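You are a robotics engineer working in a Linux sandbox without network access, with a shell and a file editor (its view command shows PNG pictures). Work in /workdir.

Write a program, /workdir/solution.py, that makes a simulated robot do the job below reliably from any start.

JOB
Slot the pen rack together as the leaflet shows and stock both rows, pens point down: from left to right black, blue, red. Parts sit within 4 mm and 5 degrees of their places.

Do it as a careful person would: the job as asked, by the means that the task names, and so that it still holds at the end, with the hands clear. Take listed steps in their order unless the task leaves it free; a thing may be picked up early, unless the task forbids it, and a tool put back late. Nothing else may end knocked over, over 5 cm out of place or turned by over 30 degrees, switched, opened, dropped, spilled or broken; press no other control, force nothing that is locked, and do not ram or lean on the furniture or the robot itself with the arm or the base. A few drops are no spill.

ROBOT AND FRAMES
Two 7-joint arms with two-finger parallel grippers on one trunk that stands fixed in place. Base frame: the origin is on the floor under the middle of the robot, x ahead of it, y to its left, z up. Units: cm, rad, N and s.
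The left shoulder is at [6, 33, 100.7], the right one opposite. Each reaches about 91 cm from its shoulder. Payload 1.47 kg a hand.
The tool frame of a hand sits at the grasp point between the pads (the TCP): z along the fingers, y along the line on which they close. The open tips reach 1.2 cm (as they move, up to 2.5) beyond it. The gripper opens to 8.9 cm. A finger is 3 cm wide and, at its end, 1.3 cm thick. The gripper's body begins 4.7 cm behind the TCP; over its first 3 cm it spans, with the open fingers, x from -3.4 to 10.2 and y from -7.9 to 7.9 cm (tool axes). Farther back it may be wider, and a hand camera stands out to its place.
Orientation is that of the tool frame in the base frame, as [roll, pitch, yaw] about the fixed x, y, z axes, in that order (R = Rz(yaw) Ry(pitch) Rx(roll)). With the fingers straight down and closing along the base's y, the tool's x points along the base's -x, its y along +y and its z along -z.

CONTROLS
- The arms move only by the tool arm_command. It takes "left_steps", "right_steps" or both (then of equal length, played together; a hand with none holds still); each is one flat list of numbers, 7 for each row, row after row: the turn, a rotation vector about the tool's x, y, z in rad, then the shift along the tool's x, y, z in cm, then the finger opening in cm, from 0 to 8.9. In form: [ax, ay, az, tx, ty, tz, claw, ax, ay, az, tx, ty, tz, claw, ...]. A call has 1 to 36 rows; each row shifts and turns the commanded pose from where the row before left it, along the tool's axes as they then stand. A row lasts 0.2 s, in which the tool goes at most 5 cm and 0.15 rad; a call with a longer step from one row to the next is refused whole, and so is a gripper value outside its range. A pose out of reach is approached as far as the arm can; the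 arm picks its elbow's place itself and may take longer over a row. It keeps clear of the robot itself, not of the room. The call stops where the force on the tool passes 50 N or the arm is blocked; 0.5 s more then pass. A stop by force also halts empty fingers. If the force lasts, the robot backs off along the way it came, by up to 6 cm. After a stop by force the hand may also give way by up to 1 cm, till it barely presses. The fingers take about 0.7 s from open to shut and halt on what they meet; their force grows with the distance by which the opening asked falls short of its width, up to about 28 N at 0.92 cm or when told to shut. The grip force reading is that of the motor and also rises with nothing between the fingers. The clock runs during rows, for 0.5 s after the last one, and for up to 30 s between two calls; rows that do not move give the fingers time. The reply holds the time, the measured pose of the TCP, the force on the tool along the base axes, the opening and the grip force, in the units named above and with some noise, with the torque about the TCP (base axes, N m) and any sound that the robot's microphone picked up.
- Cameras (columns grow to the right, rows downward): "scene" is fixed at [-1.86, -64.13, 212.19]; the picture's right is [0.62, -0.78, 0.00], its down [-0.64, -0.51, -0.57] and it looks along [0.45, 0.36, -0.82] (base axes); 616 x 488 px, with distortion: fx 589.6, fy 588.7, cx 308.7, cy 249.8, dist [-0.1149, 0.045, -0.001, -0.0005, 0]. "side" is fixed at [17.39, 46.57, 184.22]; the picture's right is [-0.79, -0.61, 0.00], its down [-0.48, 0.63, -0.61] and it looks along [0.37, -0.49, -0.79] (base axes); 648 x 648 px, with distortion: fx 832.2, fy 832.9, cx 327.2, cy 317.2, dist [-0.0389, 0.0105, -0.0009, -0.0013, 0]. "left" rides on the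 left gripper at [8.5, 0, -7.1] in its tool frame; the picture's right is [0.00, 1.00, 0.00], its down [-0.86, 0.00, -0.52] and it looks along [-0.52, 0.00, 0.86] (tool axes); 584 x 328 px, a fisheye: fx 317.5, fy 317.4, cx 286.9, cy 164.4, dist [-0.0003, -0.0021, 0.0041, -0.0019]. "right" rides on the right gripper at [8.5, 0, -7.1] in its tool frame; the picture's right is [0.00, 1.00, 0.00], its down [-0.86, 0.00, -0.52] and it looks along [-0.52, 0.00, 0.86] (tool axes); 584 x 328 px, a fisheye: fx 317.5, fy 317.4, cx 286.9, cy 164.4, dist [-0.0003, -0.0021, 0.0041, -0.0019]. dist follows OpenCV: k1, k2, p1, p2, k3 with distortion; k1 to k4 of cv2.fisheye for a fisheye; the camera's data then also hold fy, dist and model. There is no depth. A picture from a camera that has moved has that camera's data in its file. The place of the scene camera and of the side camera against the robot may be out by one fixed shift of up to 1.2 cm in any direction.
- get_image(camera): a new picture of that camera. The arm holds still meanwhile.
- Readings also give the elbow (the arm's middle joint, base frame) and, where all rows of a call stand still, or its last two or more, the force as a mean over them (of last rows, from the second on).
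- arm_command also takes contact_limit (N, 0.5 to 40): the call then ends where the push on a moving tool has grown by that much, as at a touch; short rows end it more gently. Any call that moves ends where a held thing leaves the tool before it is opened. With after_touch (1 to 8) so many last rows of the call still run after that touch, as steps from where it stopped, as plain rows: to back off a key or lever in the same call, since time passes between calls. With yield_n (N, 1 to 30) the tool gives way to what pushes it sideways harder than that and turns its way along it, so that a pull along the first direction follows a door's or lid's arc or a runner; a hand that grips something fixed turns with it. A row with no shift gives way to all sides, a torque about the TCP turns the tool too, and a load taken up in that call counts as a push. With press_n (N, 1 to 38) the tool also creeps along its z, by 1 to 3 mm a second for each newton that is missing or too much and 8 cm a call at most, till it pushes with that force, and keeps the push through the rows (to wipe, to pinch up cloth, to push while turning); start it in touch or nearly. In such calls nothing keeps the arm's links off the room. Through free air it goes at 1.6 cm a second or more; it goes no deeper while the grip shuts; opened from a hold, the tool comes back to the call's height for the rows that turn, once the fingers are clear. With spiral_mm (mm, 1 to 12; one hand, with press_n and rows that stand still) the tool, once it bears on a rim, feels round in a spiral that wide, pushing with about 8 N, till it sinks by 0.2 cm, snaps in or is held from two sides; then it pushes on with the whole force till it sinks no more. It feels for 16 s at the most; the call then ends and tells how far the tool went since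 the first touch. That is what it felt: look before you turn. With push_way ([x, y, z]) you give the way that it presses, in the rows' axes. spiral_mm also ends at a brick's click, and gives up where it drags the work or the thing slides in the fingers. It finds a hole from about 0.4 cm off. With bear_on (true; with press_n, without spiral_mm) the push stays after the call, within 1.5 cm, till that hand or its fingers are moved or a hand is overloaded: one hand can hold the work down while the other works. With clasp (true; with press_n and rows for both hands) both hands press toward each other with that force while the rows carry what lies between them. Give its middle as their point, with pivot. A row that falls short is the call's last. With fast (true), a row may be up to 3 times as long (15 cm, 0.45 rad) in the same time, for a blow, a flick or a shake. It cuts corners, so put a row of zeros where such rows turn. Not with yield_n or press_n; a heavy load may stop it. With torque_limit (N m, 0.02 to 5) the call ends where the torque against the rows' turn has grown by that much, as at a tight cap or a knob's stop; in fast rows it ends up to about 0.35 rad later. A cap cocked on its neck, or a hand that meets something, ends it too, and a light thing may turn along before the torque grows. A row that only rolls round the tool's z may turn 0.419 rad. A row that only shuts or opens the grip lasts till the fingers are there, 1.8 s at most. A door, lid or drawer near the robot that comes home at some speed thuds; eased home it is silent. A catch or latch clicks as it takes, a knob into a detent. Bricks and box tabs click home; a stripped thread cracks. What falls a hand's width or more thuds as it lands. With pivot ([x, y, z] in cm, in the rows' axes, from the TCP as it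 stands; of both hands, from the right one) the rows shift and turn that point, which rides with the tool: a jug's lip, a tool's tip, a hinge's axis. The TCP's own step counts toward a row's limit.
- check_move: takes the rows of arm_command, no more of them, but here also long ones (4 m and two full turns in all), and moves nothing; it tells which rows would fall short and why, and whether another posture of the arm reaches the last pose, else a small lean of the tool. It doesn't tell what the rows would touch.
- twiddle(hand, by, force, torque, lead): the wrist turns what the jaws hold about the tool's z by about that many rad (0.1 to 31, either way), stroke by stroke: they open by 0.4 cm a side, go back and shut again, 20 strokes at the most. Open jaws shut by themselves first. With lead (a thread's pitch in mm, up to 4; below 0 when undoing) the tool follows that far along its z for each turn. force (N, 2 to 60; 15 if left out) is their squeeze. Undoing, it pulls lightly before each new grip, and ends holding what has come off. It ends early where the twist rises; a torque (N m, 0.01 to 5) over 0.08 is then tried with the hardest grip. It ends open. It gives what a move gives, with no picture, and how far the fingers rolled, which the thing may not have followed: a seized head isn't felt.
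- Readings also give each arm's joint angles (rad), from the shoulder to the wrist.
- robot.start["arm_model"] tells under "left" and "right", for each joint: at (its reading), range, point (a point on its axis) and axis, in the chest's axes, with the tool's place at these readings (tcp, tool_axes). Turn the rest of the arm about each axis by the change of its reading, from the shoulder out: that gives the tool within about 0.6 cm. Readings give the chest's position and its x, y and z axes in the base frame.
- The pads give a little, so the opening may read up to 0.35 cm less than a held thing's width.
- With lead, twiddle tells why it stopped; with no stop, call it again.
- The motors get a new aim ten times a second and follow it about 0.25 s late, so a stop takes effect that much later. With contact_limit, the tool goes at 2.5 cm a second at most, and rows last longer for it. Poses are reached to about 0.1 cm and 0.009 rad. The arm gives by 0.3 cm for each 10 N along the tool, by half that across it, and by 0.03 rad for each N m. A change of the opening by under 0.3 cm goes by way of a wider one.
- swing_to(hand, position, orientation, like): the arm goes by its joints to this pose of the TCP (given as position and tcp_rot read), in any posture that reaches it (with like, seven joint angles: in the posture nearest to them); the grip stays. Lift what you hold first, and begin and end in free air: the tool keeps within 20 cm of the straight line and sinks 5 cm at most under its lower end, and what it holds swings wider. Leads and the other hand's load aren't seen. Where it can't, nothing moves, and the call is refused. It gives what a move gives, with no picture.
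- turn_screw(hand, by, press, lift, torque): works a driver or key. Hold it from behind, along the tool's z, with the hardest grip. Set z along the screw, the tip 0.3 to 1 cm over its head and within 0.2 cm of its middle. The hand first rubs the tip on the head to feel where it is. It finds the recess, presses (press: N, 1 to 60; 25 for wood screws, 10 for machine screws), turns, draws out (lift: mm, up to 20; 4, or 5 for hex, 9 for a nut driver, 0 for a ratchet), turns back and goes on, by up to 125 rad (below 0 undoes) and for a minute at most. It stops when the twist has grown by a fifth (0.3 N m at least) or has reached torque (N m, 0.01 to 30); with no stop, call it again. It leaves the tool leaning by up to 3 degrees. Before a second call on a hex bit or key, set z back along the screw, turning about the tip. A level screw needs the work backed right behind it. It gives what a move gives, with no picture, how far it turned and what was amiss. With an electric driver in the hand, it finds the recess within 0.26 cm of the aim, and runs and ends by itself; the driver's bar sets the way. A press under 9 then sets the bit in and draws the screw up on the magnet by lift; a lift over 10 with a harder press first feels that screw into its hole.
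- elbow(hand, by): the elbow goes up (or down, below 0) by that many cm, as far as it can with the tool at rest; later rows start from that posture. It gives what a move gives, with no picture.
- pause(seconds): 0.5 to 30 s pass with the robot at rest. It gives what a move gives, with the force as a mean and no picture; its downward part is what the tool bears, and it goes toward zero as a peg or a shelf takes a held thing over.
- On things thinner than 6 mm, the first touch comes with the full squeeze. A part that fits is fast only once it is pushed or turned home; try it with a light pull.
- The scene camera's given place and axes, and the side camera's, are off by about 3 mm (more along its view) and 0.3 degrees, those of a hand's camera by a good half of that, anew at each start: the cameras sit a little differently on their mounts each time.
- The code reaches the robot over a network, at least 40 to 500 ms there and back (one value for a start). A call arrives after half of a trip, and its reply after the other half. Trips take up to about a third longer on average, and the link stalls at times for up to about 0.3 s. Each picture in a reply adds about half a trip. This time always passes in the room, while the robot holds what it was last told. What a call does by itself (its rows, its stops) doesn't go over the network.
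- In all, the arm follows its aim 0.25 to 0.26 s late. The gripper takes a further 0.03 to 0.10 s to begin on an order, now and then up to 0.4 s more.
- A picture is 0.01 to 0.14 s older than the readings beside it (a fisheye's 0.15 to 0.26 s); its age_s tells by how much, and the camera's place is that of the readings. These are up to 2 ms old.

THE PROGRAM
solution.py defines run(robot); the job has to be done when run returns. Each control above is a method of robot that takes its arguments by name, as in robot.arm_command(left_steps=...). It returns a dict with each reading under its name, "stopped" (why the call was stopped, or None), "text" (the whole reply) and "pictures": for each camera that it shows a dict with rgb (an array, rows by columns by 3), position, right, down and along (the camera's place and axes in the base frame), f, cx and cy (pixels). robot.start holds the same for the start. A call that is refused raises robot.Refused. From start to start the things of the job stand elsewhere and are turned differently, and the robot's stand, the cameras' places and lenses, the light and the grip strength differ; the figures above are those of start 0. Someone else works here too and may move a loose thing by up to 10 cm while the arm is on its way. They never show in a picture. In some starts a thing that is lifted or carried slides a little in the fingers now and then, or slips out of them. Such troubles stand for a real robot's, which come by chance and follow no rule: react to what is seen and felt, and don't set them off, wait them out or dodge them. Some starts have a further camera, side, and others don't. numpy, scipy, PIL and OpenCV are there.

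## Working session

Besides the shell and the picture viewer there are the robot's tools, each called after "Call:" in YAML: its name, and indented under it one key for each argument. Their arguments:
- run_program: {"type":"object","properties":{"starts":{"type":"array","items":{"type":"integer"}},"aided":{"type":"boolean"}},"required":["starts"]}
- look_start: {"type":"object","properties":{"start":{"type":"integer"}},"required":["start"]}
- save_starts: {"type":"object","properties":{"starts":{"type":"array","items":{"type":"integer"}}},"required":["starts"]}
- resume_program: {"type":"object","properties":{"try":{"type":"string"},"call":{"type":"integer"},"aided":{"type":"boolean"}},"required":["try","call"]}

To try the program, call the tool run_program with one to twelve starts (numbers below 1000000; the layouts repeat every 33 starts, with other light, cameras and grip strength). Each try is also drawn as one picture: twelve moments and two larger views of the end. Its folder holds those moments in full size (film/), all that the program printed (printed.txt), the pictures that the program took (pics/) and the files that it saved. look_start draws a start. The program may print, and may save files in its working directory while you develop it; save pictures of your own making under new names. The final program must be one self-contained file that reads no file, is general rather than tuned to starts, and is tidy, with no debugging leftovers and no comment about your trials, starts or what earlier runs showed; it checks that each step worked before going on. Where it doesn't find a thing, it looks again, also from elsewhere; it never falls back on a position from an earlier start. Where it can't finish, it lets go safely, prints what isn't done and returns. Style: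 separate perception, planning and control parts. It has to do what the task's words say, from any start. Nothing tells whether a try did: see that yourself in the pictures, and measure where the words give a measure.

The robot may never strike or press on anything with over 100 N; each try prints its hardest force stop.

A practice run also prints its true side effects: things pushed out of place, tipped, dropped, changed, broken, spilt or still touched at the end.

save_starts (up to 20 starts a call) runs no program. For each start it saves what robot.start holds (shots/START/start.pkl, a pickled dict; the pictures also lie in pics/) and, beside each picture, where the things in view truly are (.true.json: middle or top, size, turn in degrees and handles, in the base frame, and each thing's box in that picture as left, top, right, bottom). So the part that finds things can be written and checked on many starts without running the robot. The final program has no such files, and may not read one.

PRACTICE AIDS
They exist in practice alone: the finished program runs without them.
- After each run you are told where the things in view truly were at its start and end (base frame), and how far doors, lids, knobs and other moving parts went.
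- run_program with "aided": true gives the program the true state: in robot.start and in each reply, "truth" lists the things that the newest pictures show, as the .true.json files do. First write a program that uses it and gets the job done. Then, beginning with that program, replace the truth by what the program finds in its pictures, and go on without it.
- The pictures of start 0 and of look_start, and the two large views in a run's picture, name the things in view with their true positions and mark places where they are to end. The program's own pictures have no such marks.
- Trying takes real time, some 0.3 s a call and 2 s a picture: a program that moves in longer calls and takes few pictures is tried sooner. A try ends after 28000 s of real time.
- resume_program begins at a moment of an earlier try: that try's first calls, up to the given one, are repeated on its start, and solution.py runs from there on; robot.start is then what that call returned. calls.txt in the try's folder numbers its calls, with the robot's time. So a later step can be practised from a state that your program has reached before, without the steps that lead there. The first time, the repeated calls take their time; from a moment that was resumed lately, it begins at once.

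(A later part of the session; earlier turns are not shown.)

```bash
cd /workdir; cat src/60_job.py src/50_control.py
```

```text
# ======================================================================
# The job
# ======================================================================

PATIENCE = 7                                 # setbacks in a row, with no further part in place, before giving up
MOST_PASSES = 4                              # of a part between the hands in one go
MOST_TOUCH_UPS = 2                           # of a part that is in its place but leans


class Job:
    def __init__(self, robot):
        self.scene = Scene()
        self.arms = Arms(robot, self.scene)
        self.eyes, self.planner = Eyes(self.arms), Planner(self.scene, self.arms.hands)
        self.handling = Handling(self.eyes)
        self.setbacks, self.most_seated, self.touched_up = 0, 0, []

    def fetch(self):
        transfer, seat = self.planner.next_transfer()
        transfer.hand.errand = seat
        self.handling.pick(transfer)

    def deliver(self, regrasp=False):
        """Take the held part to where it should go; it changes hands till one has a grasp that will do."""
        for passes in range(MOST_PASSES + 1):
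            hand = self.arms.loaded
            part, seat = hand.load, hand.errand
            goals, costs, drop = self.planner.destination(part, seat)
            suitable = part.grasp.regular and (passes or not regrasp)
            goal = self.planner.goal_for(hand, goals, costs, drop) if suitable else None
            if goal is not None:
                self.arms.park(hand.other)
                return self.handling.lay_down(hand, goal) if seat is None else self.fill(hand, seat, goal)
            if passes < MOST_PASSES:
                self.handling.hand_over(hand, goals, drop)
        raise Trouble(f"no hand gets a good grasp of the {part.name}")

    def fill(self, hand, seat, goal):
        """Put the held part into its seat, let go, and see that it sits."""
        part, tool = hand.load, hand.tool_for(goal)
        try:
            self.arms.travel(hand, self.arms.above(hand, moved(tool, seat.hover * Z)))
            Insertion(self.eyes, hand, seat).carry_out()
        except Trouble:
            hand.failures += [tool] * (hand.load is not None)
            raise
        self.handling.release(hand)
        part.lodge(self.scene.base, seat.frame, seat)
        note('SEATED', seat.name)
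        self.check([part], [each.look() for each in self.arms.hands])
        seated = len(self.scene.carried_by(self.scene.base))
        if seated > self.most_seated:
            self.most_seated, self.setbacks, hand.failures, hand.other.failures = seated, 0, [], []

    def check(self, parts, views):
        self.scene.measure_rack(views)
        for seat in self.eyes.verify(parts, views):
            raise Trouble(f"the {seat.name} does not sit in its place")

    def touch_up(self, seats):
        """Set the first part in these seats straight that leans and is easy to get at; returns whether there was one."""
        for part in filter(None, map(self.scene.part_in, seats)):
            if self.scene.leans(part) and self.touched_up.count(part.seat) < MOST_TOUCH_UPS:
                self.touched_up.append(part.seat)
                if part.shape is HEADER:
                    self.handling.square_up(part)
                    return True
                transfer = self.planner.regular_transfer([part], [self.scene.home(part.seat)], 1.0)
                if transfer.rating > -1:
                    self.handling.stand_up(transfer)
                    return True
        return False

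    def build(self):
        """Go on from the present state to the end, and look the rack over from both sides."""
        if self.arms.loaded is not None:
            self.deliver(regrasp=self.setbacks in (3, 5))
        while self.scene.open_seats():
            self.touch_up(STEPS[2])
            self.fetch()
            self.deliver()
        while True:
            parts = self.scene.carried_by(self.scene.base)
            note('AUDIT')
            self.check(parts, self.eyes.look_around(self.arms.hands, parts))
            if not self.touch_up(SEATS):
                return

    def finish(self):
        """Let go of whatever is held, take the hands away, and tell what isn't done."""
        for hand in sorted(self.arms.hands, key=lambda hand: hand.load is None):
            with contextlib.suppress(Trouble):
                self.arms.withdraw(hand)
                if hand.load is not None:
                    self.handling.set_aside(hand)
                self.arms.park(hand)
        parts = {seat: self.scene.part_in(seat) for seat in SEATS}
        undone = [seat.name for seat, part in parts.items() if part is None or not sits(seat.shape, part.frame, self.scene.home(seat))]
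        print(f"Not in place: {', '.join(undone)}." if undone else "The rack is put together and stocked.")

    def work(self):
        for hand in self.arms.hands:
            with contextlib.suppress(Trouble):
                self.arms.wake(hand)
        while self.setbacks < PATIENCE:
            try:
                for hand in self.arms.hands:
                    self.arms.withdraw(hand)
                self.eyes.survey(thorough=self.setbacks > 1)
                self.build()
                break
            except Trouble as trouble:
                note('TROUBLE', trouble)
                print(f"Trouble: {trouble}.")
                self.setbacks += 1
        self.finish()


def run(robot):
    Job(robot).work()
# ======================================================================
# Control: the hands
# ======================================================================

SHOULDERS = {"left": (6.0, 33.0, 0.0), "right": (6.0, -33.0, 0.0)}      # from the chest
BERTH = 2.0                                  # how far the arms keep off each other, unless they pass a part


class Hand:
    """One arm: its latest readings, the pose last commanded, its camera, and the thing it holds and the seat that is for."""

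    def __init__(self, robot, name):
        self.robot, self.name, self.other = robot, name, None
        self.side = 1 if name == "left" else -1
        self.shoulder = np.add(robot.start["chest position"], SHOULDERS[name])
        self.load = self.errand = self.tool = None
        self.reserved = Boxes()              # room that the arm is about to need
        self.berth, self.pictures = BERTH, 0
        self.failures = []                   # tool poses at which a grasp has failed
        self.read(robot.start)
        self.aim, self.opening = self.tool, min(self.gap, WIDE_OPEN)
        picture = robot.start["pictures"][name]
        self.camera = Camera(picture)
        self.camera_offset = (self.tool @ CAMERA)[:3, 3] - picture["position"]      # pictures against readings

    def read(self, reply):
        tool = pose(Rotation.from_euler("xyz", reply[self.name + "_tcp_rot"]).as_matrix(), reply[self.name + "_position"])
        if self.load is not None:
            self.load.frame = squared(tool @ self.load_in_tool)
        self.tool, self.gap, self.force = tool, reply[self.name + "_finger_gap"], np.array(reply[self.name + "_contact_force"])
        self.joints, self.elbow = np.array(reply[self.name + "_joint angles"]), np.array(reply[self.name + "_elbow"])

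    @property
    def load_in_tool(self):
        return inverse(self.tool) @ self.load.frame

    def call(self, control, **arguments):
        try:
            reply = getattr(self.robot, control)(**arguments)
        except self.robot.Refused as refusal:
            raise Trouble(f"the {self.name} arm refused a move: {refusal}") from None
        self.read(reply)
        self.other.read(reply)
        return reply

    def body(self, sag=0.0):
        """The arm with its load, which may hang lower by the sag."""
        load = self.load and self.load.shape.boxes.placed(self.load_in_tool).swept(-sag * self.tool[2, :3])
        return Body(self.shoulder, self.gap, load)

    def boxes(self, margin=0.0):
        """The arm and the hand as they stand, without what the hand holds."""
        return Body(self.shoulder, self.gap, margin=margin).boxes(self.tool, self.elbow)

    def let_go(self):
        """Note that the held thing is no longer in the fingers."""
        thing, self.load = self.load, None
        thing.grasp, thing.astray = None, True
        return thing

    def take_hold(self, part, grasp, frame):
        """Note that the fingers have closed on a part that stood at a pose; the pads have centred it between them."""
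        offset = as_twist(inverse(self.tool @ grasp.pinch) @ frame @ grasp.tool @ grasp.pinch) * [1, 0, 1, 0, 1, 0]
        part.frame = self.tool @ grasp.pinch @ as_frame(offset) @ inverse(grasp.tool @ grasp.pinch)
        part.carrier, part.grasp, part.astray, self.load = None, grasp, False, part

    def tool_for(self, frame):
        """The tool pose that puts the held thing at a pose."""
        return frame @ inverse(self.load_in_tool)

    def rows(self, poses):
        """The argument that takes the hand from the first pose through the others."""
        twists = [as_twist(inverse(a) @ b) for a, b in zip(poses, poses[1:])]
        return {self.name + "_steps": [float(value) for twist in twists for value in (*twist[3:], *twist[:3], self.opening)]}

    def can_pass(self, corners):
        return "would fall short" not in self.robot.check_move(**self.rows([self.aim] + corners))["text"]

    def send(self, poses, **options):
        """Play one row to each pose; returns why the arm stopped early, or None."""
        for first in range(0, len(poses), 36):
            path = [self.aim] + poses[first:first + 36]
            stopped, self.aim = self.call("arm_command", **self.rows(path), **options)["stopped"], path[-1]
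            if stopped:                      # the commanded pose stays on its line, as far along as the tool got
                along = np.concatenate([line(a, b, 0.02, 0.2) for a, b in zip(path, path[1:])])
                self.aim = min(along, key=lambda frame: gap_between(frame, self.tool) @ np.array([1, 0.02]))
            if self.load is not None and (self.gap < self.load.grasp.width - 0.35 or "left the tool" in (stopped or "")):
                lost = self.let_go()
                raise Trouble(f"the {lost.name} has left the {self.name} hand")
            if stopped:
                return stopped
        return None

    def through(self, corners, step, degrees=7.5, rests=1):
        """Row poses along straight legs through the corners, resting at each."""
        poses = [self.aim]
        for corner in corners:
            poses += list(line(poses[-1], corner, step, degrees)[1:]) + [corner] * rests
        return poses[1:]

    def go(self, *corners, step=3.0):
        """Move through free air and come to rest."""
        stopped = self.send(self.through(corners, step) + [corners[-1]])
        if stopped:
            raise Trouble(f"the {self.name} arm {stopped}")
        if gap_between(self.tool, self.aim)[0] > 2.0:
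            self.aim = self.tool
            raise Trouble(f"the {self.name} arm fell short of its goal")

    def feel(self, *corners, limit=3.0, step=0.15):
        """Move slowly and stop at a touch; returns whether there was one."""
        return bool(self.send(self.through(corners, step, 1.5, rests=0), contact_limit=limit))

    def trim(self, share):
        """Take it that a share of the gap between the commanded and the measured pose will last."""
        miss = as_twist(inverse(self.aim) @ self.tool)
        note('trim', self.tool[:3, 3] - self.aim[:3, 3], np.degrees(self.aim[:3, :3] @ miss[3:]))
        self.aim = self.aim @ as_frame(share * miss)

    def settle(self, *corners, rounds=1):
        """Creep to a nearby pose; each round averages more of the arm's error away."""
        for done in range(rounds):
            self.go(*corners[-1 if done else 0:], step=0.6)
            self.trim(0.35 if rounds == 1 else 0.8 / (done + 1))

    def grip(self, opening):
        self.opening = opening
        self.send([self.aim])

    def swing(self, target):
        """Go to a pose by the joints, into the elbow-up posture."""
        posture, way = Posture(self.shoulder, target[None]), target[:3, 3] - self.shoulder
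        like = [-self.side * math.atan2(way[1], way[0]), 0.3, 0.0, 1.6, -self.side * posture.twist[0], posture.flex[0],
                self.side * posture.roll[0]]
        reply = self.call("swing_to", hand=self.name, position=target[:3, 3].tolist(), like=[float(angle) for angle in like],
                          orientation=Rotation.from_matrix(target[:3, :3]).as_euler("xyz").tolist())
        self.aim = self.tool if reply["stopped"] else target
        if reply["stopped"]:
            raise Trouble(f"the {self.name} arm {reply['stopped']}")

    def look(self):
        picture, self.pictures = self.robot.get_image(camera=self.name)["pictures"][self.name], self.pictures + 1
        blocked = [hand.boxes(0.1) for hand in (self, self.other)]
        if self.load is not None and self.load.shape is PEN and self.load.grasp.regular:      # seen end on, it tells nothing sure
            blocked.append(self.load.boxes.grown(0.2))
        return View(self.camera, moved(camera_pose(picture), self.camera_offset), Boxes.joined(blocked), picture["rgb"])
```

```bash
cd /workdir; cat src/00_head.py src/20_shapes.py src/30_vision.py
```

```text
"""Assemble the slot-together pen rack and stock it with pens.

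Lengths are in cm, forces in N and angles in degrees unless a name says otherwise.
Poses are 4 x 4 matrices in the robot's base frame.
"""

import contextlib
import functools
import itertools
import math

import cv2
import numpy as np
from scipy.ndimage import distance_transform_edt, gaussian_filter, maximum_filter
from scipy.sparse.csgraph import dijkstra
from scipy.spatial.transform import Rotation


class Trouble(Exception):
    """A step did not work; the message says what was seen or felt."""


class Blocked(Trouble):
    """An arm has no way to where it should go; nothing has moved."""


# ======================================================================
# The things: their shapes, and where they belong in the rack
# ======================================================================

class Shape:
    """A rigid thing in its own axes: boxes that fill it and samples along its edges.

    Each sample has the direction of its edge, the normals of the broad and of the narrow face
    that meet there, and the way across the narrow face to the edge on its other side.
    """

    def __init__(self, colour, *spans, spacing=0.45):
        self.colour, self.boxes, self.spacing = colour, Boxes.spanning(*spans), spacing
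        self.middle = self.boxes.middle if spans else np.zeros(3)
        self.points, self.along, self.broad, self.narrow, self.across = (np.zeros((0, 3)) for _ in range(5))

    def add_edge(self, a, b, broad, narrow, depth):
        a, b = np.array(a, float), np.array(b, float)
        length = np.linalg.norm(b - a)
        if length < 0.3:
            return
        end = min(0.25, length / 2)
        count = int((length - 2 * end) / self.spacing) + 1
        spots = np.linspace(end, length - end, count) if count > 1 else np.array([length / 2])
        direction = (b - a) / length
        self.points = np.vstack([self.points, a + spots[:, None] * direction])
        for name, value in (("along", direction), ("broad", broad), ("narrow", narrow),
                            ("across", -depth * np.asarray(broad))):
            setattr(self, name, np.vstack([getattr(self, name), np.tile(value, (count, 1))]))

    def add_rim(self, corners, normal, depth, hole=False):
        """A closed outline on a broad face; its walls reach depth behind that face."""
        corners = np.array(corners, float)
        following = np.roll(corners, -1, 0)
        sense = np.sign(np.cross(corners, following).sum(0) @ normal) * (-1 if hole else 1)
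        for a, b in zip(corners, following):
            self.add_edge(a, b, normal, sense * np.cross(unit(b - a), normal), depth)

    def add_block(self, x0, x1, y0, y1, z0, z1):
        """Top rim and upright edges of a block."""
        corners = [(x0, y0, z1), (x1, y0, z1), (x1, y1, z1), (x0, y1, z1)]
        self.add_rim(corners, Z, z1 - z0)
        for x, y, _ in corners:
            self.add_edge((x, y, z0), (x, y, z1), X * np.sign(2 * x - x0 - x1), Y * np.sign(2 * y - y0 - y1), x1 - x0)

    def add_sheet(self, corners, normal, holes=()):
        """Both rims of a flat part and of its holes, and its sharp corners; these are given in its middle plane."""
        corners = np.array(corners, float)
        for side in (normal, -normal):
            self.add_rim(corners + side * SHEET / 2, side, SHEET)
            for hole in holes:
                self.add_rim(np.array(hole) + side * SHEET / 2, side, SHEET, hole=True)
        legs = np.roll(corners, -1, 0) - corners
        axis = normal * np.sign(np.cross(corners, legs).sum(0) @ normal)
        for corner, before, after in zip(corners, np.roll(legs, 1, 0), legs):
            if np.cross(unit(before), unit(after)) @ axis > 0.9:
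                self.add_edge(corner - normal * SHEET / 2, corner + normal * SHEET / 2, np.cross(unit(before), axis),
                              np.cross(unit(after), axis), np.linalg.norm(after))

    def edges(self, eye):
        """Edge samples turned to the eye: points, directions, ways inward, whether they are contours,
        and the way across the narrow face where that face shows."""
        ray = eye - self.points
        broad, narrow = dot(self.broad, ray)[:, 0] > 0, dot(self.narrow, ray)[:, 0] > 0
        shown = broad | narrow
        return [values[shown] for values in (self.points, self.along, -self.broad - self.narrow, broad != narrow,
                                             self.across * narrow[:, None])]


class RoundShape:
    """A turned thing along its z axis, given as (height, radius) pairs, with heights where its colour changes."""

    colour = "any"

    def __init__(self, profile, bands, *spans):
        heights, radii = np.array(profile, float).T
        self.boxes = Boxes.spanning(*spans)
        self.middle = self.boxes.middle
        self.heights = np.arange(heights[0] + 0.3, heights[-1] - 0.2, 0.3)
        self.radii = np.interp(self.heights, heights, radii)
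        self.arcs = np.array([(*band, angle) for band in bands for angle in (-0.35, 0, 0.35)]
                             + [(*profile[-1], angle) for angle in np.linspace(1.7, 2 * math.pi - 1.7, 7)])

    def edges(self, eye):
        near = unit([eye[0], eye[1], 0])
        side = np.cross(Z, near)
        flanks = [self.heights[:, None] * Z + sign * self.radii[:, None] * side for sign in (1, -1)]
        height, radius, angle = self.arcs.T[..., None]
        points = np.vstack(flanks + [height * Z + radius * (np.cos(angle) * near + np.sin(angle) * side)])
        along = np.vstack([np.tile(Z, (2 * len(self.heights), 1)), np.cos(angle) * side - np.sin(angle) * near])
        return points, along, points * [-1, -1, 0], np.ones(len(points), bool), np.zeros_like(points)


def centred(x, y, length, width, z):
    return [(x + sx * length / 2, y + sy * width / 2, z) for sx, sy in ((-1, -1), (1, -1), (1, 1), (-1, 1))]


SHEET = 0.5                                  # thickness of all flat parts
SLAB_TOP, STEP_TOP, GROOVE_FLOOR = 2.0, 5.4, 0.6
GROOVE_Y, GROOVE_LENGTH = 6.61, 13.02
SIDE_LENGTH, SIDE_HEIGHT = 12.9, 12.4
ROW_X = (-3.95, 1.65)                        # front row, back row
SHOULDER_Z = (5.38, 8.8)                     # where the plates rest on a side panel
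TAB_LENGTH, TAB_HEIGHT = 1.6, 1.0
COLUMN_Y = (3.6, 0.0, -3.6)                  # left to right, seen from the front
HOLE, POCKET_DEPTH = 1.46, 1.0
RISER_X, FORK_X, FORK_FLOOR, NOTCH_DEPTH = 3.93, 5.04, 10.24, 2.0
PLATE_WIDTH, PLATE_LENGTH = 3.8, 16.6
HEADER_LENGTH, HEADER_HEIGHT = 17.6, 12.5
PEN_LENGTH, PEN_POINT = 14.2, 1.55
COLOURS = ("black", "blue", "red")


def base_shape():
    slab, step = (-7.55, 7.55, -8.5, 8.5, 0, SLAB_TOP), (-0.54, 3.83, -5.8, 5.8, SLAB_TOP, STEP_TOP)
    shape = Shape("white", slab, step)
    shape.add_block(*slab)
    shape.add_block(*step)
    for y in (GROOVE_Y, -GROOVE_Y):
        shape.add_rim(centred(0, y, GROOVE_LENGTH, 0.62, SLAB_TOP), Z, SLAB_TOP - GROOVE_FLOOR, hole=True)
    for (x, z), y in itertools.product(zip(ROW_X, (SLAB_TOP, STEP_TOP)), COLUMN_Y):
        shape.add_rim(centred(x, y, HOLE, HOLE, z), Z, POCKET_DEPTH, hole=True)
    return shape


def side_shape():
    """Origin in the middle of the bottom edge, x toward the fork."""
    end, half, (low, high), top = SIDE_LENGTH / 2, SHEET / 2, SHOULDER_Z, SIDE_HEIGHT
    riser, near, far = RISER_X, FORK_X - 0.3, FORK_X + 0.3
    tabs = [(x - TAB_LENGTH / 2, x + TAB_LENGTH / 2, z, z + TAB_HEIGHT) for x, z in zip(ROW_X, SHOULDER_Z)]
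    pieces = [(-end, end, 0, low), (-0.85, end, low, high), (riser, end, high, FORK_FLOOR),
              (riser, near, FORK_FLOOR, top), (far, end, FORK_FLOOR, top)] + tabs
    shape = Shape("white", *[(x0, x1, -half, half, z0, z1) for x0, x1, z0, z1 in pieces], spacing=0.35)

    def over(x0, x1, z0, z1):
        return [(x0, z0), (x0, z1 - 0.2), (x0 + 0.2, z1), (x1 - 0.2, z1), (x1, z1 - 0.2), (x1, z0)]

    fork = [(near - 0.13, top), (near, top - 0.13), (near, FORK_FLOOR), (far, FORK_FLOOR), (far, top - 0.13), (far + 0.13, top)]
    outline = ([(-end, 0), (-end, low)] + over(*tabs[0]) + [(-1.66, low), (-0.83, high)] + over(*tabs[1])
               + [(riser, high), (riser, top)] + fork + [(end, top), (end, 0)])
    shape.add_sheet([(x, 0, z) for x, z in outline], Y)
    return shape


def plate_shape():
    """Origin in the very middle, y along its length."""
    x, y, z = PLATE_WIDTH / 2, PLATE_LENGTH / 2, SHEET / 2
    shape = Shape("white", (-x, x, -y, y, -z, z), spacing=0.35)
    holes = [centred(0, at, HOLE, HOLE, 0) for at in COLUMN_Y] + [centred(0, at, 1.72, 0.62, 0) for at in (GROOVE_Y, -GROOVE_Y)]
    shape.add_sheet(centred(0, 0, PLATE_WIDTH, PLATE_LENGTH, 0), Z, holes)
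    return shape


def header_shape():
    """Origin in the middle of the bottom edge, x toward its back."""
    end, top, half = HEADER_LENGTH / 2, HEADER_HEIGHT, SHEET / 2
    shape = Shape("white", (-half, half, -end, end, 0, top))
    inner, outer = GROOVE_Y - 0.32, GROOVE_Y + 0.32
    left = [(inner, 0), (inner, NOTCH_DEPTH), (outer, NOTCH_DEPTH), (outer, 0), (end, 0),
            (end, top - 0.7), (end - 0.25, top - 0.25), (end - 0.7, top)]
    shape.add_sheet([(0, y, z) for y, z in left + [(-y, z) for y, z in reversed(left)]], X)
    return shape


def block_shape(depth, width, height):
    span = (-depth / 2, depth / 2, -width / 2, width / 2, 0, height)
    shape = Shape("wood", span)
    shape.add_block(*span)
    return shape


BASE, SIDE, PLATE, HEADER = base_shape(), side_shape(), plate_shape(), header_shape()
HOLDER, PEN_BLOCK = block_shape(12.5, 20.0, 2.0), block_shape(9.0, 12.5, 5.0)
PEN = RoundShape([(0, 0.1), (PEN_POINT, 0.45), (2.0, 0.5), (12.9, 0.51), (13.05, 0.3), (PEN_LENGTH, 0.3)],
                 [(PEN_POINT, 0.45), (5.05, 0.5), (7.82, 0.5), (13.05, 0.3)],
                 (-0.55, 0.55, -0.55, 0.55, 0, 13.05), (-0.3, 0.3, -0.3, 0.3, 13.05, PEN_LENGTH))
LEAFLET = Shape("white")                     # origin in the middle of its front foot, x toward its back
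LEAFLET.boxes = Boxes([spin(Y, 25) @ shift(1, 0, 15)], [(1.5, 21.5, 15.5)])
SPINS = {SIDE: [0], HEADER: [0], PLATE: [0, 180], PEN: range(0, 360, 15)}      # turns about z that leave a part the same


def aligned(shape, frame, target):
    """Of the poses that leave a part as it is, the one nearest to the target."""
    return min((frame @ spin(Z, angle) for angle in SPINS[shape]), key=lambda option: gap_between(option, target)[1])


def misfit(shape, frame, target):
    """A part's pose in the axes of the target, as a shift in cm and a turn in degrees."""
    error = as_twist(inverse(target) @ aligned(shape, frame, target))
    return error[:3], np.degrees(error[3:]) * [1, 1, shape is not PEN]


def sits(shape, frame, target, lean=6):
    """Whether a part is all the way down at a place in a stand; the rack may lean, and a pen has play in its hole."""
    offset, angles = misfit(shape, frame, target)
    return (abs(offset) < ((0.9, 0.9, 0.6) if shape is PEN else (0.4, 0.8, 0.35))).all() and max(abs(angles)) < (18 if shape is PEN else lean)


ASIDE, TIP = np.eye(6)[1], -np.eye(6)[3]      # small motions to the left: a shift, and a turn about the foot


class Seat:
    """A part's place in the axes of the base, whose x runs from its front to its back.

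    Ends are the points of the part that must find their openings, and guides the seats of the parts that have
    these openings (None for the base). Over its place, the part reaches them at the height entry,
    and is clear of the rack at the height clear. The sway is how the part moves as the side panels lean to the left.
    """

    def __init__(self, name, shape, frame, sway, ends, guides, entry, clear=None, colour=None):
        self.name, self.shape, self.frame, self.sway, self.ends = name, shape, frame, sway, np.array(ends, float)
        self.guides, self.entry, self.clear, self.colour = guides, entry, clear or entry, colour
        self.hover, self.kind = self.clear + 1.2, (shape, colour)


def rack_steps():
    """The seats, step by step as in the leaflet."""
    corners, slots = np.outer((1, -1), SIDE_LENGTH / 2 * X), np.outer((1, -1), GROOVE_Y * Y)
    sides = [Seat(f"{name} side panel", SIDE, shift(0, y, GROOVE_FLOOR), TIP, corners, [None, None], SLAB_TOP - GROOVE_FLOOR)
             for name, y in (("left", GROOVE_Y), ("right", -GROOVE_Y))]
    plates = [Seat(f"{name} hole plate", PLATE, shift(x, 0, GROOVE_FLOOR + z + SHEET / 2), (z + SHEET / 2) * ASIDE,
                   slots - SHEET / 2 * Z, sides, TAB_HEIGHT) for name, x, z in zip(("front", "back"), ROW_X, SHOULDER_Z)]
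    header = Seat("header", HEADER, shift(FORK_X, 0, GROOVE_FLOOR + FORK_FLOOR - NOTCH_DEPTH), FORK_FLOOR * ASIDE, slots, sides,
                  NOTCH_DEPTH, NOTCH_DEPTH + SIDE_HEIGHT - FORK_FLOOR)
    pens = []
    for name, x, top, plate in (("back", ROW_X[1], STEP_TOP, plates[1]), ("front", ROW_X[0], SLAB_TOP, plates[0])):
        depth = plate.frame[2, 3] + SHEET / 2 - top + POCKET_DEPTH
        pens += [Seat(f"{colour} pen of the {name} row", PEN, shift(x, y, top - POCKET_DEPTH), plate.sway[1] / depth * TIP,
                      [PEN_POINT * Z], [plate], depth - PEN_POINT, depth, colour) for colour, y in zip(COLOURS, COLUMN_Y)]
    return [sides, plates, [header], pens[:3], pens[3:]]


STEPS = rack_steps()
SEATS = [seat for step in STEPS for seat in step]

# Places in the axes of the panel holder and of the pen block.
HOLDER_SLOTS = [shift(x, 0, 0.6) for x in (-4.5, 0.0, 4.5)]
SLOT_TURNS = {SIDE: (90, -90), HEADER: (0, 180)}
BLOCK_HOLES = [shift(x, y, 0.6) for x in (-2.4, 2.4) for y in (4.2, 0.0, -4.2)]
HOLDER_ROOM = Boxes.spanning(*[(x - 0.4, x + 0.4 + lean, -end, end, 2, 13)
                               for x, end, lean in ((-4.5, 6.6, 0), (0, 6.6, 0), (4.5, 8.9, 0.7))])
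BLOCK_ROOM = Boxes.joined(PEN.boxes.placed(hole) for hole in BLOCK_HOLES)
REST_HEIGHT = 1.2


# ======================================================================
# Perception: pictures and model fitting
# ======================================================================

LABELS = {"table": 0, "white": 1, "wood": 2}
PIXEL_NOISE = 0.5                            # of one edge sample, allowing for errors that neighbours share
FAINTEST = 6.0                               # the weakest change of colour across a pixel that counts as an edge
SHAPE_NOISE = 0.02                           # how far a real edge may lie from that of its shape
MOUNT_SPREAD = np.array([0.2, 0.2, 0.3, 0.003, 0.003, 0.003])


def camera_pose(picture):
    return squared(pose(np.column_stack([picture["right"], picture["down"], picture["along"]]), picture["position"]))


class Camera:
    """A lens, and how the camera has been found to sit against its given pose."""

    def __init__(self, picture):
        self.focal = np.array([picture["f"], picture.get("fy", picture["f"])])
        self.centre = np.array([picture["cx"], picture["cy"]])
        self.size = np.array(np.shape(picture["rgb"])[1::-1])
        self.fisheye = picture.get("model") == "fisheye"
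        self.dist = np.concatenate([np.ravel(picture.get("dist", [])), np.zeros(5)])
        self.error, self.gains = np.eye(4), None

    def develop(self, rgb):
        """A picture smoothed, and scaled so that the brightest things in the camera's first one are white."""
        image = cv2.GaussianBlur(np.asarray(rgb, np.float32), (0, 0), 0.6)
        if self.gains is None:
            darkest = image.min(2)
            self.gains = 200 / image[darkest >= np.percentile(darkest, 98)].mean(0)
        return image * self.gains

    def project(self, local):
        x, y, z, k = local[..., 0], local[..., 1], local[..., 2], self.dist
        if self.fisheye:
            radius = np.hypot(x, y) + 1e-12
            angle = np.minimum(np.arctan2(radius, z), 1.4)
            a2 = angle * angle
            scale = angle * (1 + a2 * (k[0] + a2 * (k[1] + a2 * (k[2] + a2 * k[3])))) / radius
            u, v = x * scale, y * scale
        else:
            x, y = x / np.maximum(z, 1e-3), y / np.maximum(z, 1e-3)
            r2 = np.minimum(x * x + y * y, 1.0)
            scale = 1 + r2 * (k[0] + r2 * (k[1] + r2 * k[4]))
            u = x * scale + 2 * k[2] * x * y + k[3] * (r2 + 2 * x * x)
            v = y * scale + k[2] * (r2 + 2 * y * y) + 2 * k[3] * x * y
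        return np.stack([u, v], -1) * self.focal + self.centre

    def rays(self):
        """The direction in which each pixel looks."""
        pixels = np.stack(np.meshgrid(*map(np.arange, self.size)), -1)
        spread = (pixels - self.centre) / self.focal
        for _ in range(3):
            angle = np.linalg.norm(spread, axis=2, keepdims=True)
            rays = np.dstack([spread * np.sinc(angle / math.pi), np.cos(angle)])
            spread += (pixels - self.project(rays)) / self.focal
        return rays


class View:
    """A camera at one place, with the robot's parts that block its sight, and the picture if one was taken."""

    def __init__(self, camera, given, blocked, rgb=None):
        self.camera, self.given, self.blocked = camera, given, blocked
        self.image = None if rgb is None else camera.develop(rgb)

    @property
    def pose(self):
        return self.given @ self.camera.error

    def project(self, points):
        frame = self.pose
        return self.camera.project((points - frame[:3, 3]) @ frame[:3, :3])

    def sees(self, points, others):
        """Which points lie in the picture with nothing before them."""
        pixels = self.project(points)
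        result = ((pixels >= 4) & (pixels <= self.camera.size - 5)).all(-1)
        result[result] = ~Boxes.joined([others, self.blocked]).hides(points[result], self.pose[:3, 3])
        return result

    def colours(self, pixels):
        """Colours at pixel positions given in an array of shape (n, m, 2)."""
        return cv2.remap(self.image, pixels.astype(np.float32), None, cv2.INTER_LINEAR, borderMode=cv2.BORDER_REPLICATE)


def label(colours):
    """How much each colour looks like the green table, a white part or wood, from 0 to 1."""
    red, green, blue = np.moveaxis(np.log(colours + 4), -1, 0)
    greenish = np.clip((green - (red + blue) / 2 - 0.05) / 0.08, 0, 1)
    warm, cold = np.clip((red - blue - 0.25) / 0.2, 0, 1), np.clip((blue - red - 0.3) / 0.2, 0, 1)
    bright = np.clip((colours[..., 1] - 45) / 30, 0, 1)
    brown = np.clip((red - green - 0.04) / 0.08, 0, 1) * (red - blue > 0.12)
    wood = np.maximum(warm, brown) * (red - green < 0.75) * np.clip((colours[..., 0] - 25) / 20, 0, 1)
    return np.stack([greenish * (1 - warm) * (1 - cold), (1 - greenish) * (1 - warm) * (1 - cold) * bright, wood], -1)


def tinted(colours, name):
    """Which colours pass for white or for one of the pens' colours."""
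    if name == "white":
        return label(colours)[..., LABELS["white"]]
    red, green, blue = np.moveaxis(colours + 8, -1, 0)
    reddish, bluish = red > 1.75 * green, blue > 1.3 * np.maximum(red, green)
    return {"red": reddish, "blue": bluish & ~reddish, "black": (colours.max(-1) < 57) & ~reddish & ~bluish}[name]


class Outline:
    """The edge samples of a thing that one view can measure, and where the picture really has them.

    Samples that only just peep out from behind something else are left out.
    """

    def __init__(self, view, shape, frame, others, stride=1):
        self.view, self.colour, others = view, shape.colour, others.grown(0.12)
        eye = apply(inverse(frame), view.pose[:3, 3])
        points, along, inward, contour, across = (values[::stride] for values in shape.edges(eye))
        hiding = Boxes.joined([others, shape.boxes.placed(frame)]) if isinstance(shape, Shape) else others
        seen = view.sees(apply(frame, points), hiding)
        points, along, inward, contour, across = (values[seen] for values in (points, along, inward, contour, across))
        pixels, ahead, within, beside = view.project(apply(frame, points + np.stack([0 * along, 0.1 * along, 0.1 * inward, across])))
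        tangent = unit(ahead - pixels)
        normal = tangent[:, ::-1] * [1, -1]
        normal *= np.where(dot(within - pixels, normal) > 0, -1, 1)      # out of the thing
        width = abs(dot(beside - pixels, normal))[:, 0]
        blurred = (width > 0.6) & (width < 4)           # two edges too close to tell apart
        keep = (contour | ~blurred) & (np.linalg.norm(ahead - pixels, axis=1) > 0.25)
        self.points, self.pixels, self.tangent, self.normal = points[keep], pixels[keep], tangent[keep], normal[keep]
        zoom = view.camera.focal[0] / np.linalg.norm(eye - points, axis=1)
        self.weight = (np.where(blurred, 0.15, np.where(contour, 1.0, 0.6)) / (PIXEL_NOISE ** 2 + (SHAPE_NOISE * zoom) ** 2))[keep]
        self.leeway = np.maximum(np.where(blurred, 1.6, 0.9), 2.5 * SHAPE_NOISE * zoom)[keep]
        self.contour, self.found = contour[keep], np.ones(len(self.points), bool)

    def plausible(self, profile):
        """Along each sample's line of colours: where an edge would have the thing on its inner side."""
        if self.colour == "wood":
            redness = np.log((profile[..., 0] + 4) / (profile[..., 1] + 4))
            inner, outer = redness[:, :-10], redness[:, 10:]
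            return np.where(self.contour[:, None], (inner - outer > 0.08) & (inner > -0.08), np.minimum(inner, outer) > 0.05)
        table, white, wood = np.moveaxis(label(profile), -1, 0)
        own, foreign = (white, table + wood + (profile.max(2) < 30)) if self.colour == "white" else (1 - table, 0 * table)
        return ((own[:, 10:] - own[:, :-10]) * self.contour[:, None] < 0.4) & (foreign[:, :-10] < 0.9)

    def search(self, reach):
        """Move each sample to the best edge of its direction within reach pixels."""
        if not len(self.points):
            return self
        steps = np.arange(-reach - 1.5, reach + 1.51, 0.25)
        line = self.pixels[:, None] + steps[:, None] * self.normal[:, None]
        before, middle, after = (self.view.colours(line + k * self.tangent[:, None]) for k in (-1, 0, 1))
        profile = (before + middle + after) / 3
        strength = np.linalg.norm(profile[:, 6:-2] - profile[:, 2:-6], axis=2)
        crosswise = np.linalg.norm(after - before, axis=2)[:, 5:-5] / 2
        inner, steps = strength[:, 1:-1], steps[4:-4]
        peak = (inner >= strength[:, 2:]) & (inner > strength[:, :-2]) & (inner > np.maximum(FAINTEST, 1.8 * crosswise))
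        merit = np.where(peak & self.plausible(profile), np.sqrt(inner) * np.exp(-1.1 * (steps[1:-1] / reach) ** 2), 0)
        rough = steps[merit.argmax(1) + 1]
        mass = np.exp(-0.5 * (steps - rough[:, None]) ** 2) * strength ** 2
        fine = (mass * steps).sum(1) / np.maximum(mass.sum(1), 1e-9)
        self.pixels = self.pixels + (rough + np.clip(1.5 * (fine - rough), -0.4, 0.4))[:, None] * self.normal
        self.found = merit.max(1) > 0
        return self

    def linearise(self, frame):
        """World points, their misses in pixels across the edge, and how these change as the points shift."""
        world = apply(frame, self.points)
        pixels = self.view.project(world + np.vstack([np.zeros(3), 0.01 * np.eye(3)])[:, None])
        return world, dot(pixels[0] - self.pixels, self.normal)[:, 0], dot(pixels[1:] - pixels[0], self.normal)[..., 0].T / 0.01


class Group:
    """Shapes that move as one, each with its pose in the axes of the group, and boxes that ride along and only hide them."""

    def __init__(self, members, riders):
        self.members, self.riders = members, riders


def outlines_of(view, shape, frame, others):
    """The outline of a shape, or the outlines of a group's members in the axes of the group."""
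    if not isinstance(shape, Group):
        return [Outline(view, shape, frame, others)]
    filled, outlines = [member.boxes.placed(frame @ offset) for member, offset in shape.members] + [shape.riders.placed(frame)], []
    for index, (member, offset) in enumerate(shape.members):
        outlines.append(Outline(view, member, frame @ offset, Boxes.joined([others] + filled[:index] + filled[index + 1:])))
        outlines[-1].points = apply(offset, outlines[-1].points)
    return outlines


def twist_slopes(world, slopes, axes):
    """Slopes against a small motion of the points in the given axes."""
    local = slopes @ axes[:3, :3]
    return np.hstack([local, np.cross(apply(inverse(axes), world), local)])


def add_misses(information, pull, outline, misses, rows, scale):
    """Add an outline to the normal equations; samples that miss by more than the scale count less."""
    weights = outline.weight * outline.found / (1 + (misses / scale) ** 2)
    return information + rows.T @ (rows * weights[:, None]), pull + rows.T @ (weights * misses)


class Fit:
    """The pose at which the edges of a shape, or of a group, best meet those in the pictures.

    The pose may leave the guess by about the spread: shifts in cm and turns in rad, in the given axes.
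    """

    def __init__(self, shape, guess, views, spread, others=Boxes(), axes=None, reaches=(6, 3, 2), start=None):
        axes, state = guess if axes is None else axes, np.zeros(6) if start is None else start
        self.frame = axes @ as_frame(state) @ inverse(axes) @ guess
        for reach in reaches:
            self.outlines = [outline.search(reach) for view in views for outline in outlines_of(view, shape, self.frame, others)]
            for scale in (reach / 2, reach / 4, max(0.4, reach / 6)):
                equations, self.misses = (np.diag(spread ** -2.0), state / spread ** 2), []
                for outline in self.outlines:
                    world, misses, slopes = outline.linearise(self.frame)
                    equations = add_misses(*equations, outline, misses, twist_slopes(world, slopes, axes @ as_frame(state)), scale)
                    self.misses.append(misses)
                state = state - np.linalg.solve(*equations)
                self.frame = squared(axes @ as_frame(state) @ inverse(axes) @ guess)
        met = [outline.found & (abs(misses) < outline.leeway) for outline, misses in zip(self.outlines, self.misses)]
        self.hits, self.count = sum(map(np.sum, met)), sum(map(len, met))
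        self.latest = np.concatenate([each for each, outline in zip(met, self.outlines) if outline.view is views[-1]])
        self.support, self.evidence = self.hits / (self.count + 5.0), self.hits - 0.45 * self.count


def fit_mounts(shapes, guesses, views, spread, others):
    """Correct how the cameras sit on their mounts, along with the poses of some shapes that others may hide; returns these poses."""
    cameras, frames = list({view.camera: 0 for view in views}), guesses
    prior = np.concatenate([spread] * len(shapes) + [MOUNT_SPREAD] * len(cameras)) ** -2.0
    state = np.array([np.zeros(6)] * len(shapes) + [as_twist(camera.error) for camera in cameras])
    for reach in (6, 3, 2):
        outlines = [[Outline(view, *entry).search(reach) for view in views] for entry in zip(shapes, frames, others)]
        for scale in (reach / 2, reach / 4, max(0.4, reach / 6)):
            equations = np.diag(prior), prior * state.ravel()
            for index, frame in enumerate(frames):
                for outline in outlines[index]:
                    world, misses, slopes = outline.linearise(frame)
                    rows = np.zeros((len(world), *state.shape))
                    rows[:, index] = twist_slopes(world, slopes, frame)
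                    rows[:, len(shapes) + cameras.index(outline.view.camera)] = -twist_slopes(world, slopes, outline.view.pose)
                    equations = add_misses(*equations, outline, misses, rows.reshape(-1, state.size), scale)
            state = state - np.linalg.solve(*equations).reshape(state.shape)
            frames = [guess @ as_frame(twist) for guess, twist in zip(guesses, state)]
            for camera, twist in zip(cameras, state[len(shapes):]):
                camera.error = as_frame(twist)
    return frames


def best_of(fits):
    return max(fits, key=lambda fit: fit.evidence, default=None)


def search_fit(shape, guess, views, spread, others, axes=None, enough=0.8, first=None):
    """A fit from the guess or from a first offset to it; where that is poor, the best of those from around the guess."""
    best = Fit(shape, guess, views, spread, others, axes, start=first)
    loose = spread * (spread > [0.22, 0.22, 0.22, 0.025, 0.025, 0.025])
    for start in (sign * step for step in np.diag(loose) if step.any() for sign in (1, -1)):
        if best.support < enough:
            best = best_of([best, Fit(shape, guess, views, spread, others, axes, reaches=(9, 5, 3, 2), start=start)])
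    return best
```

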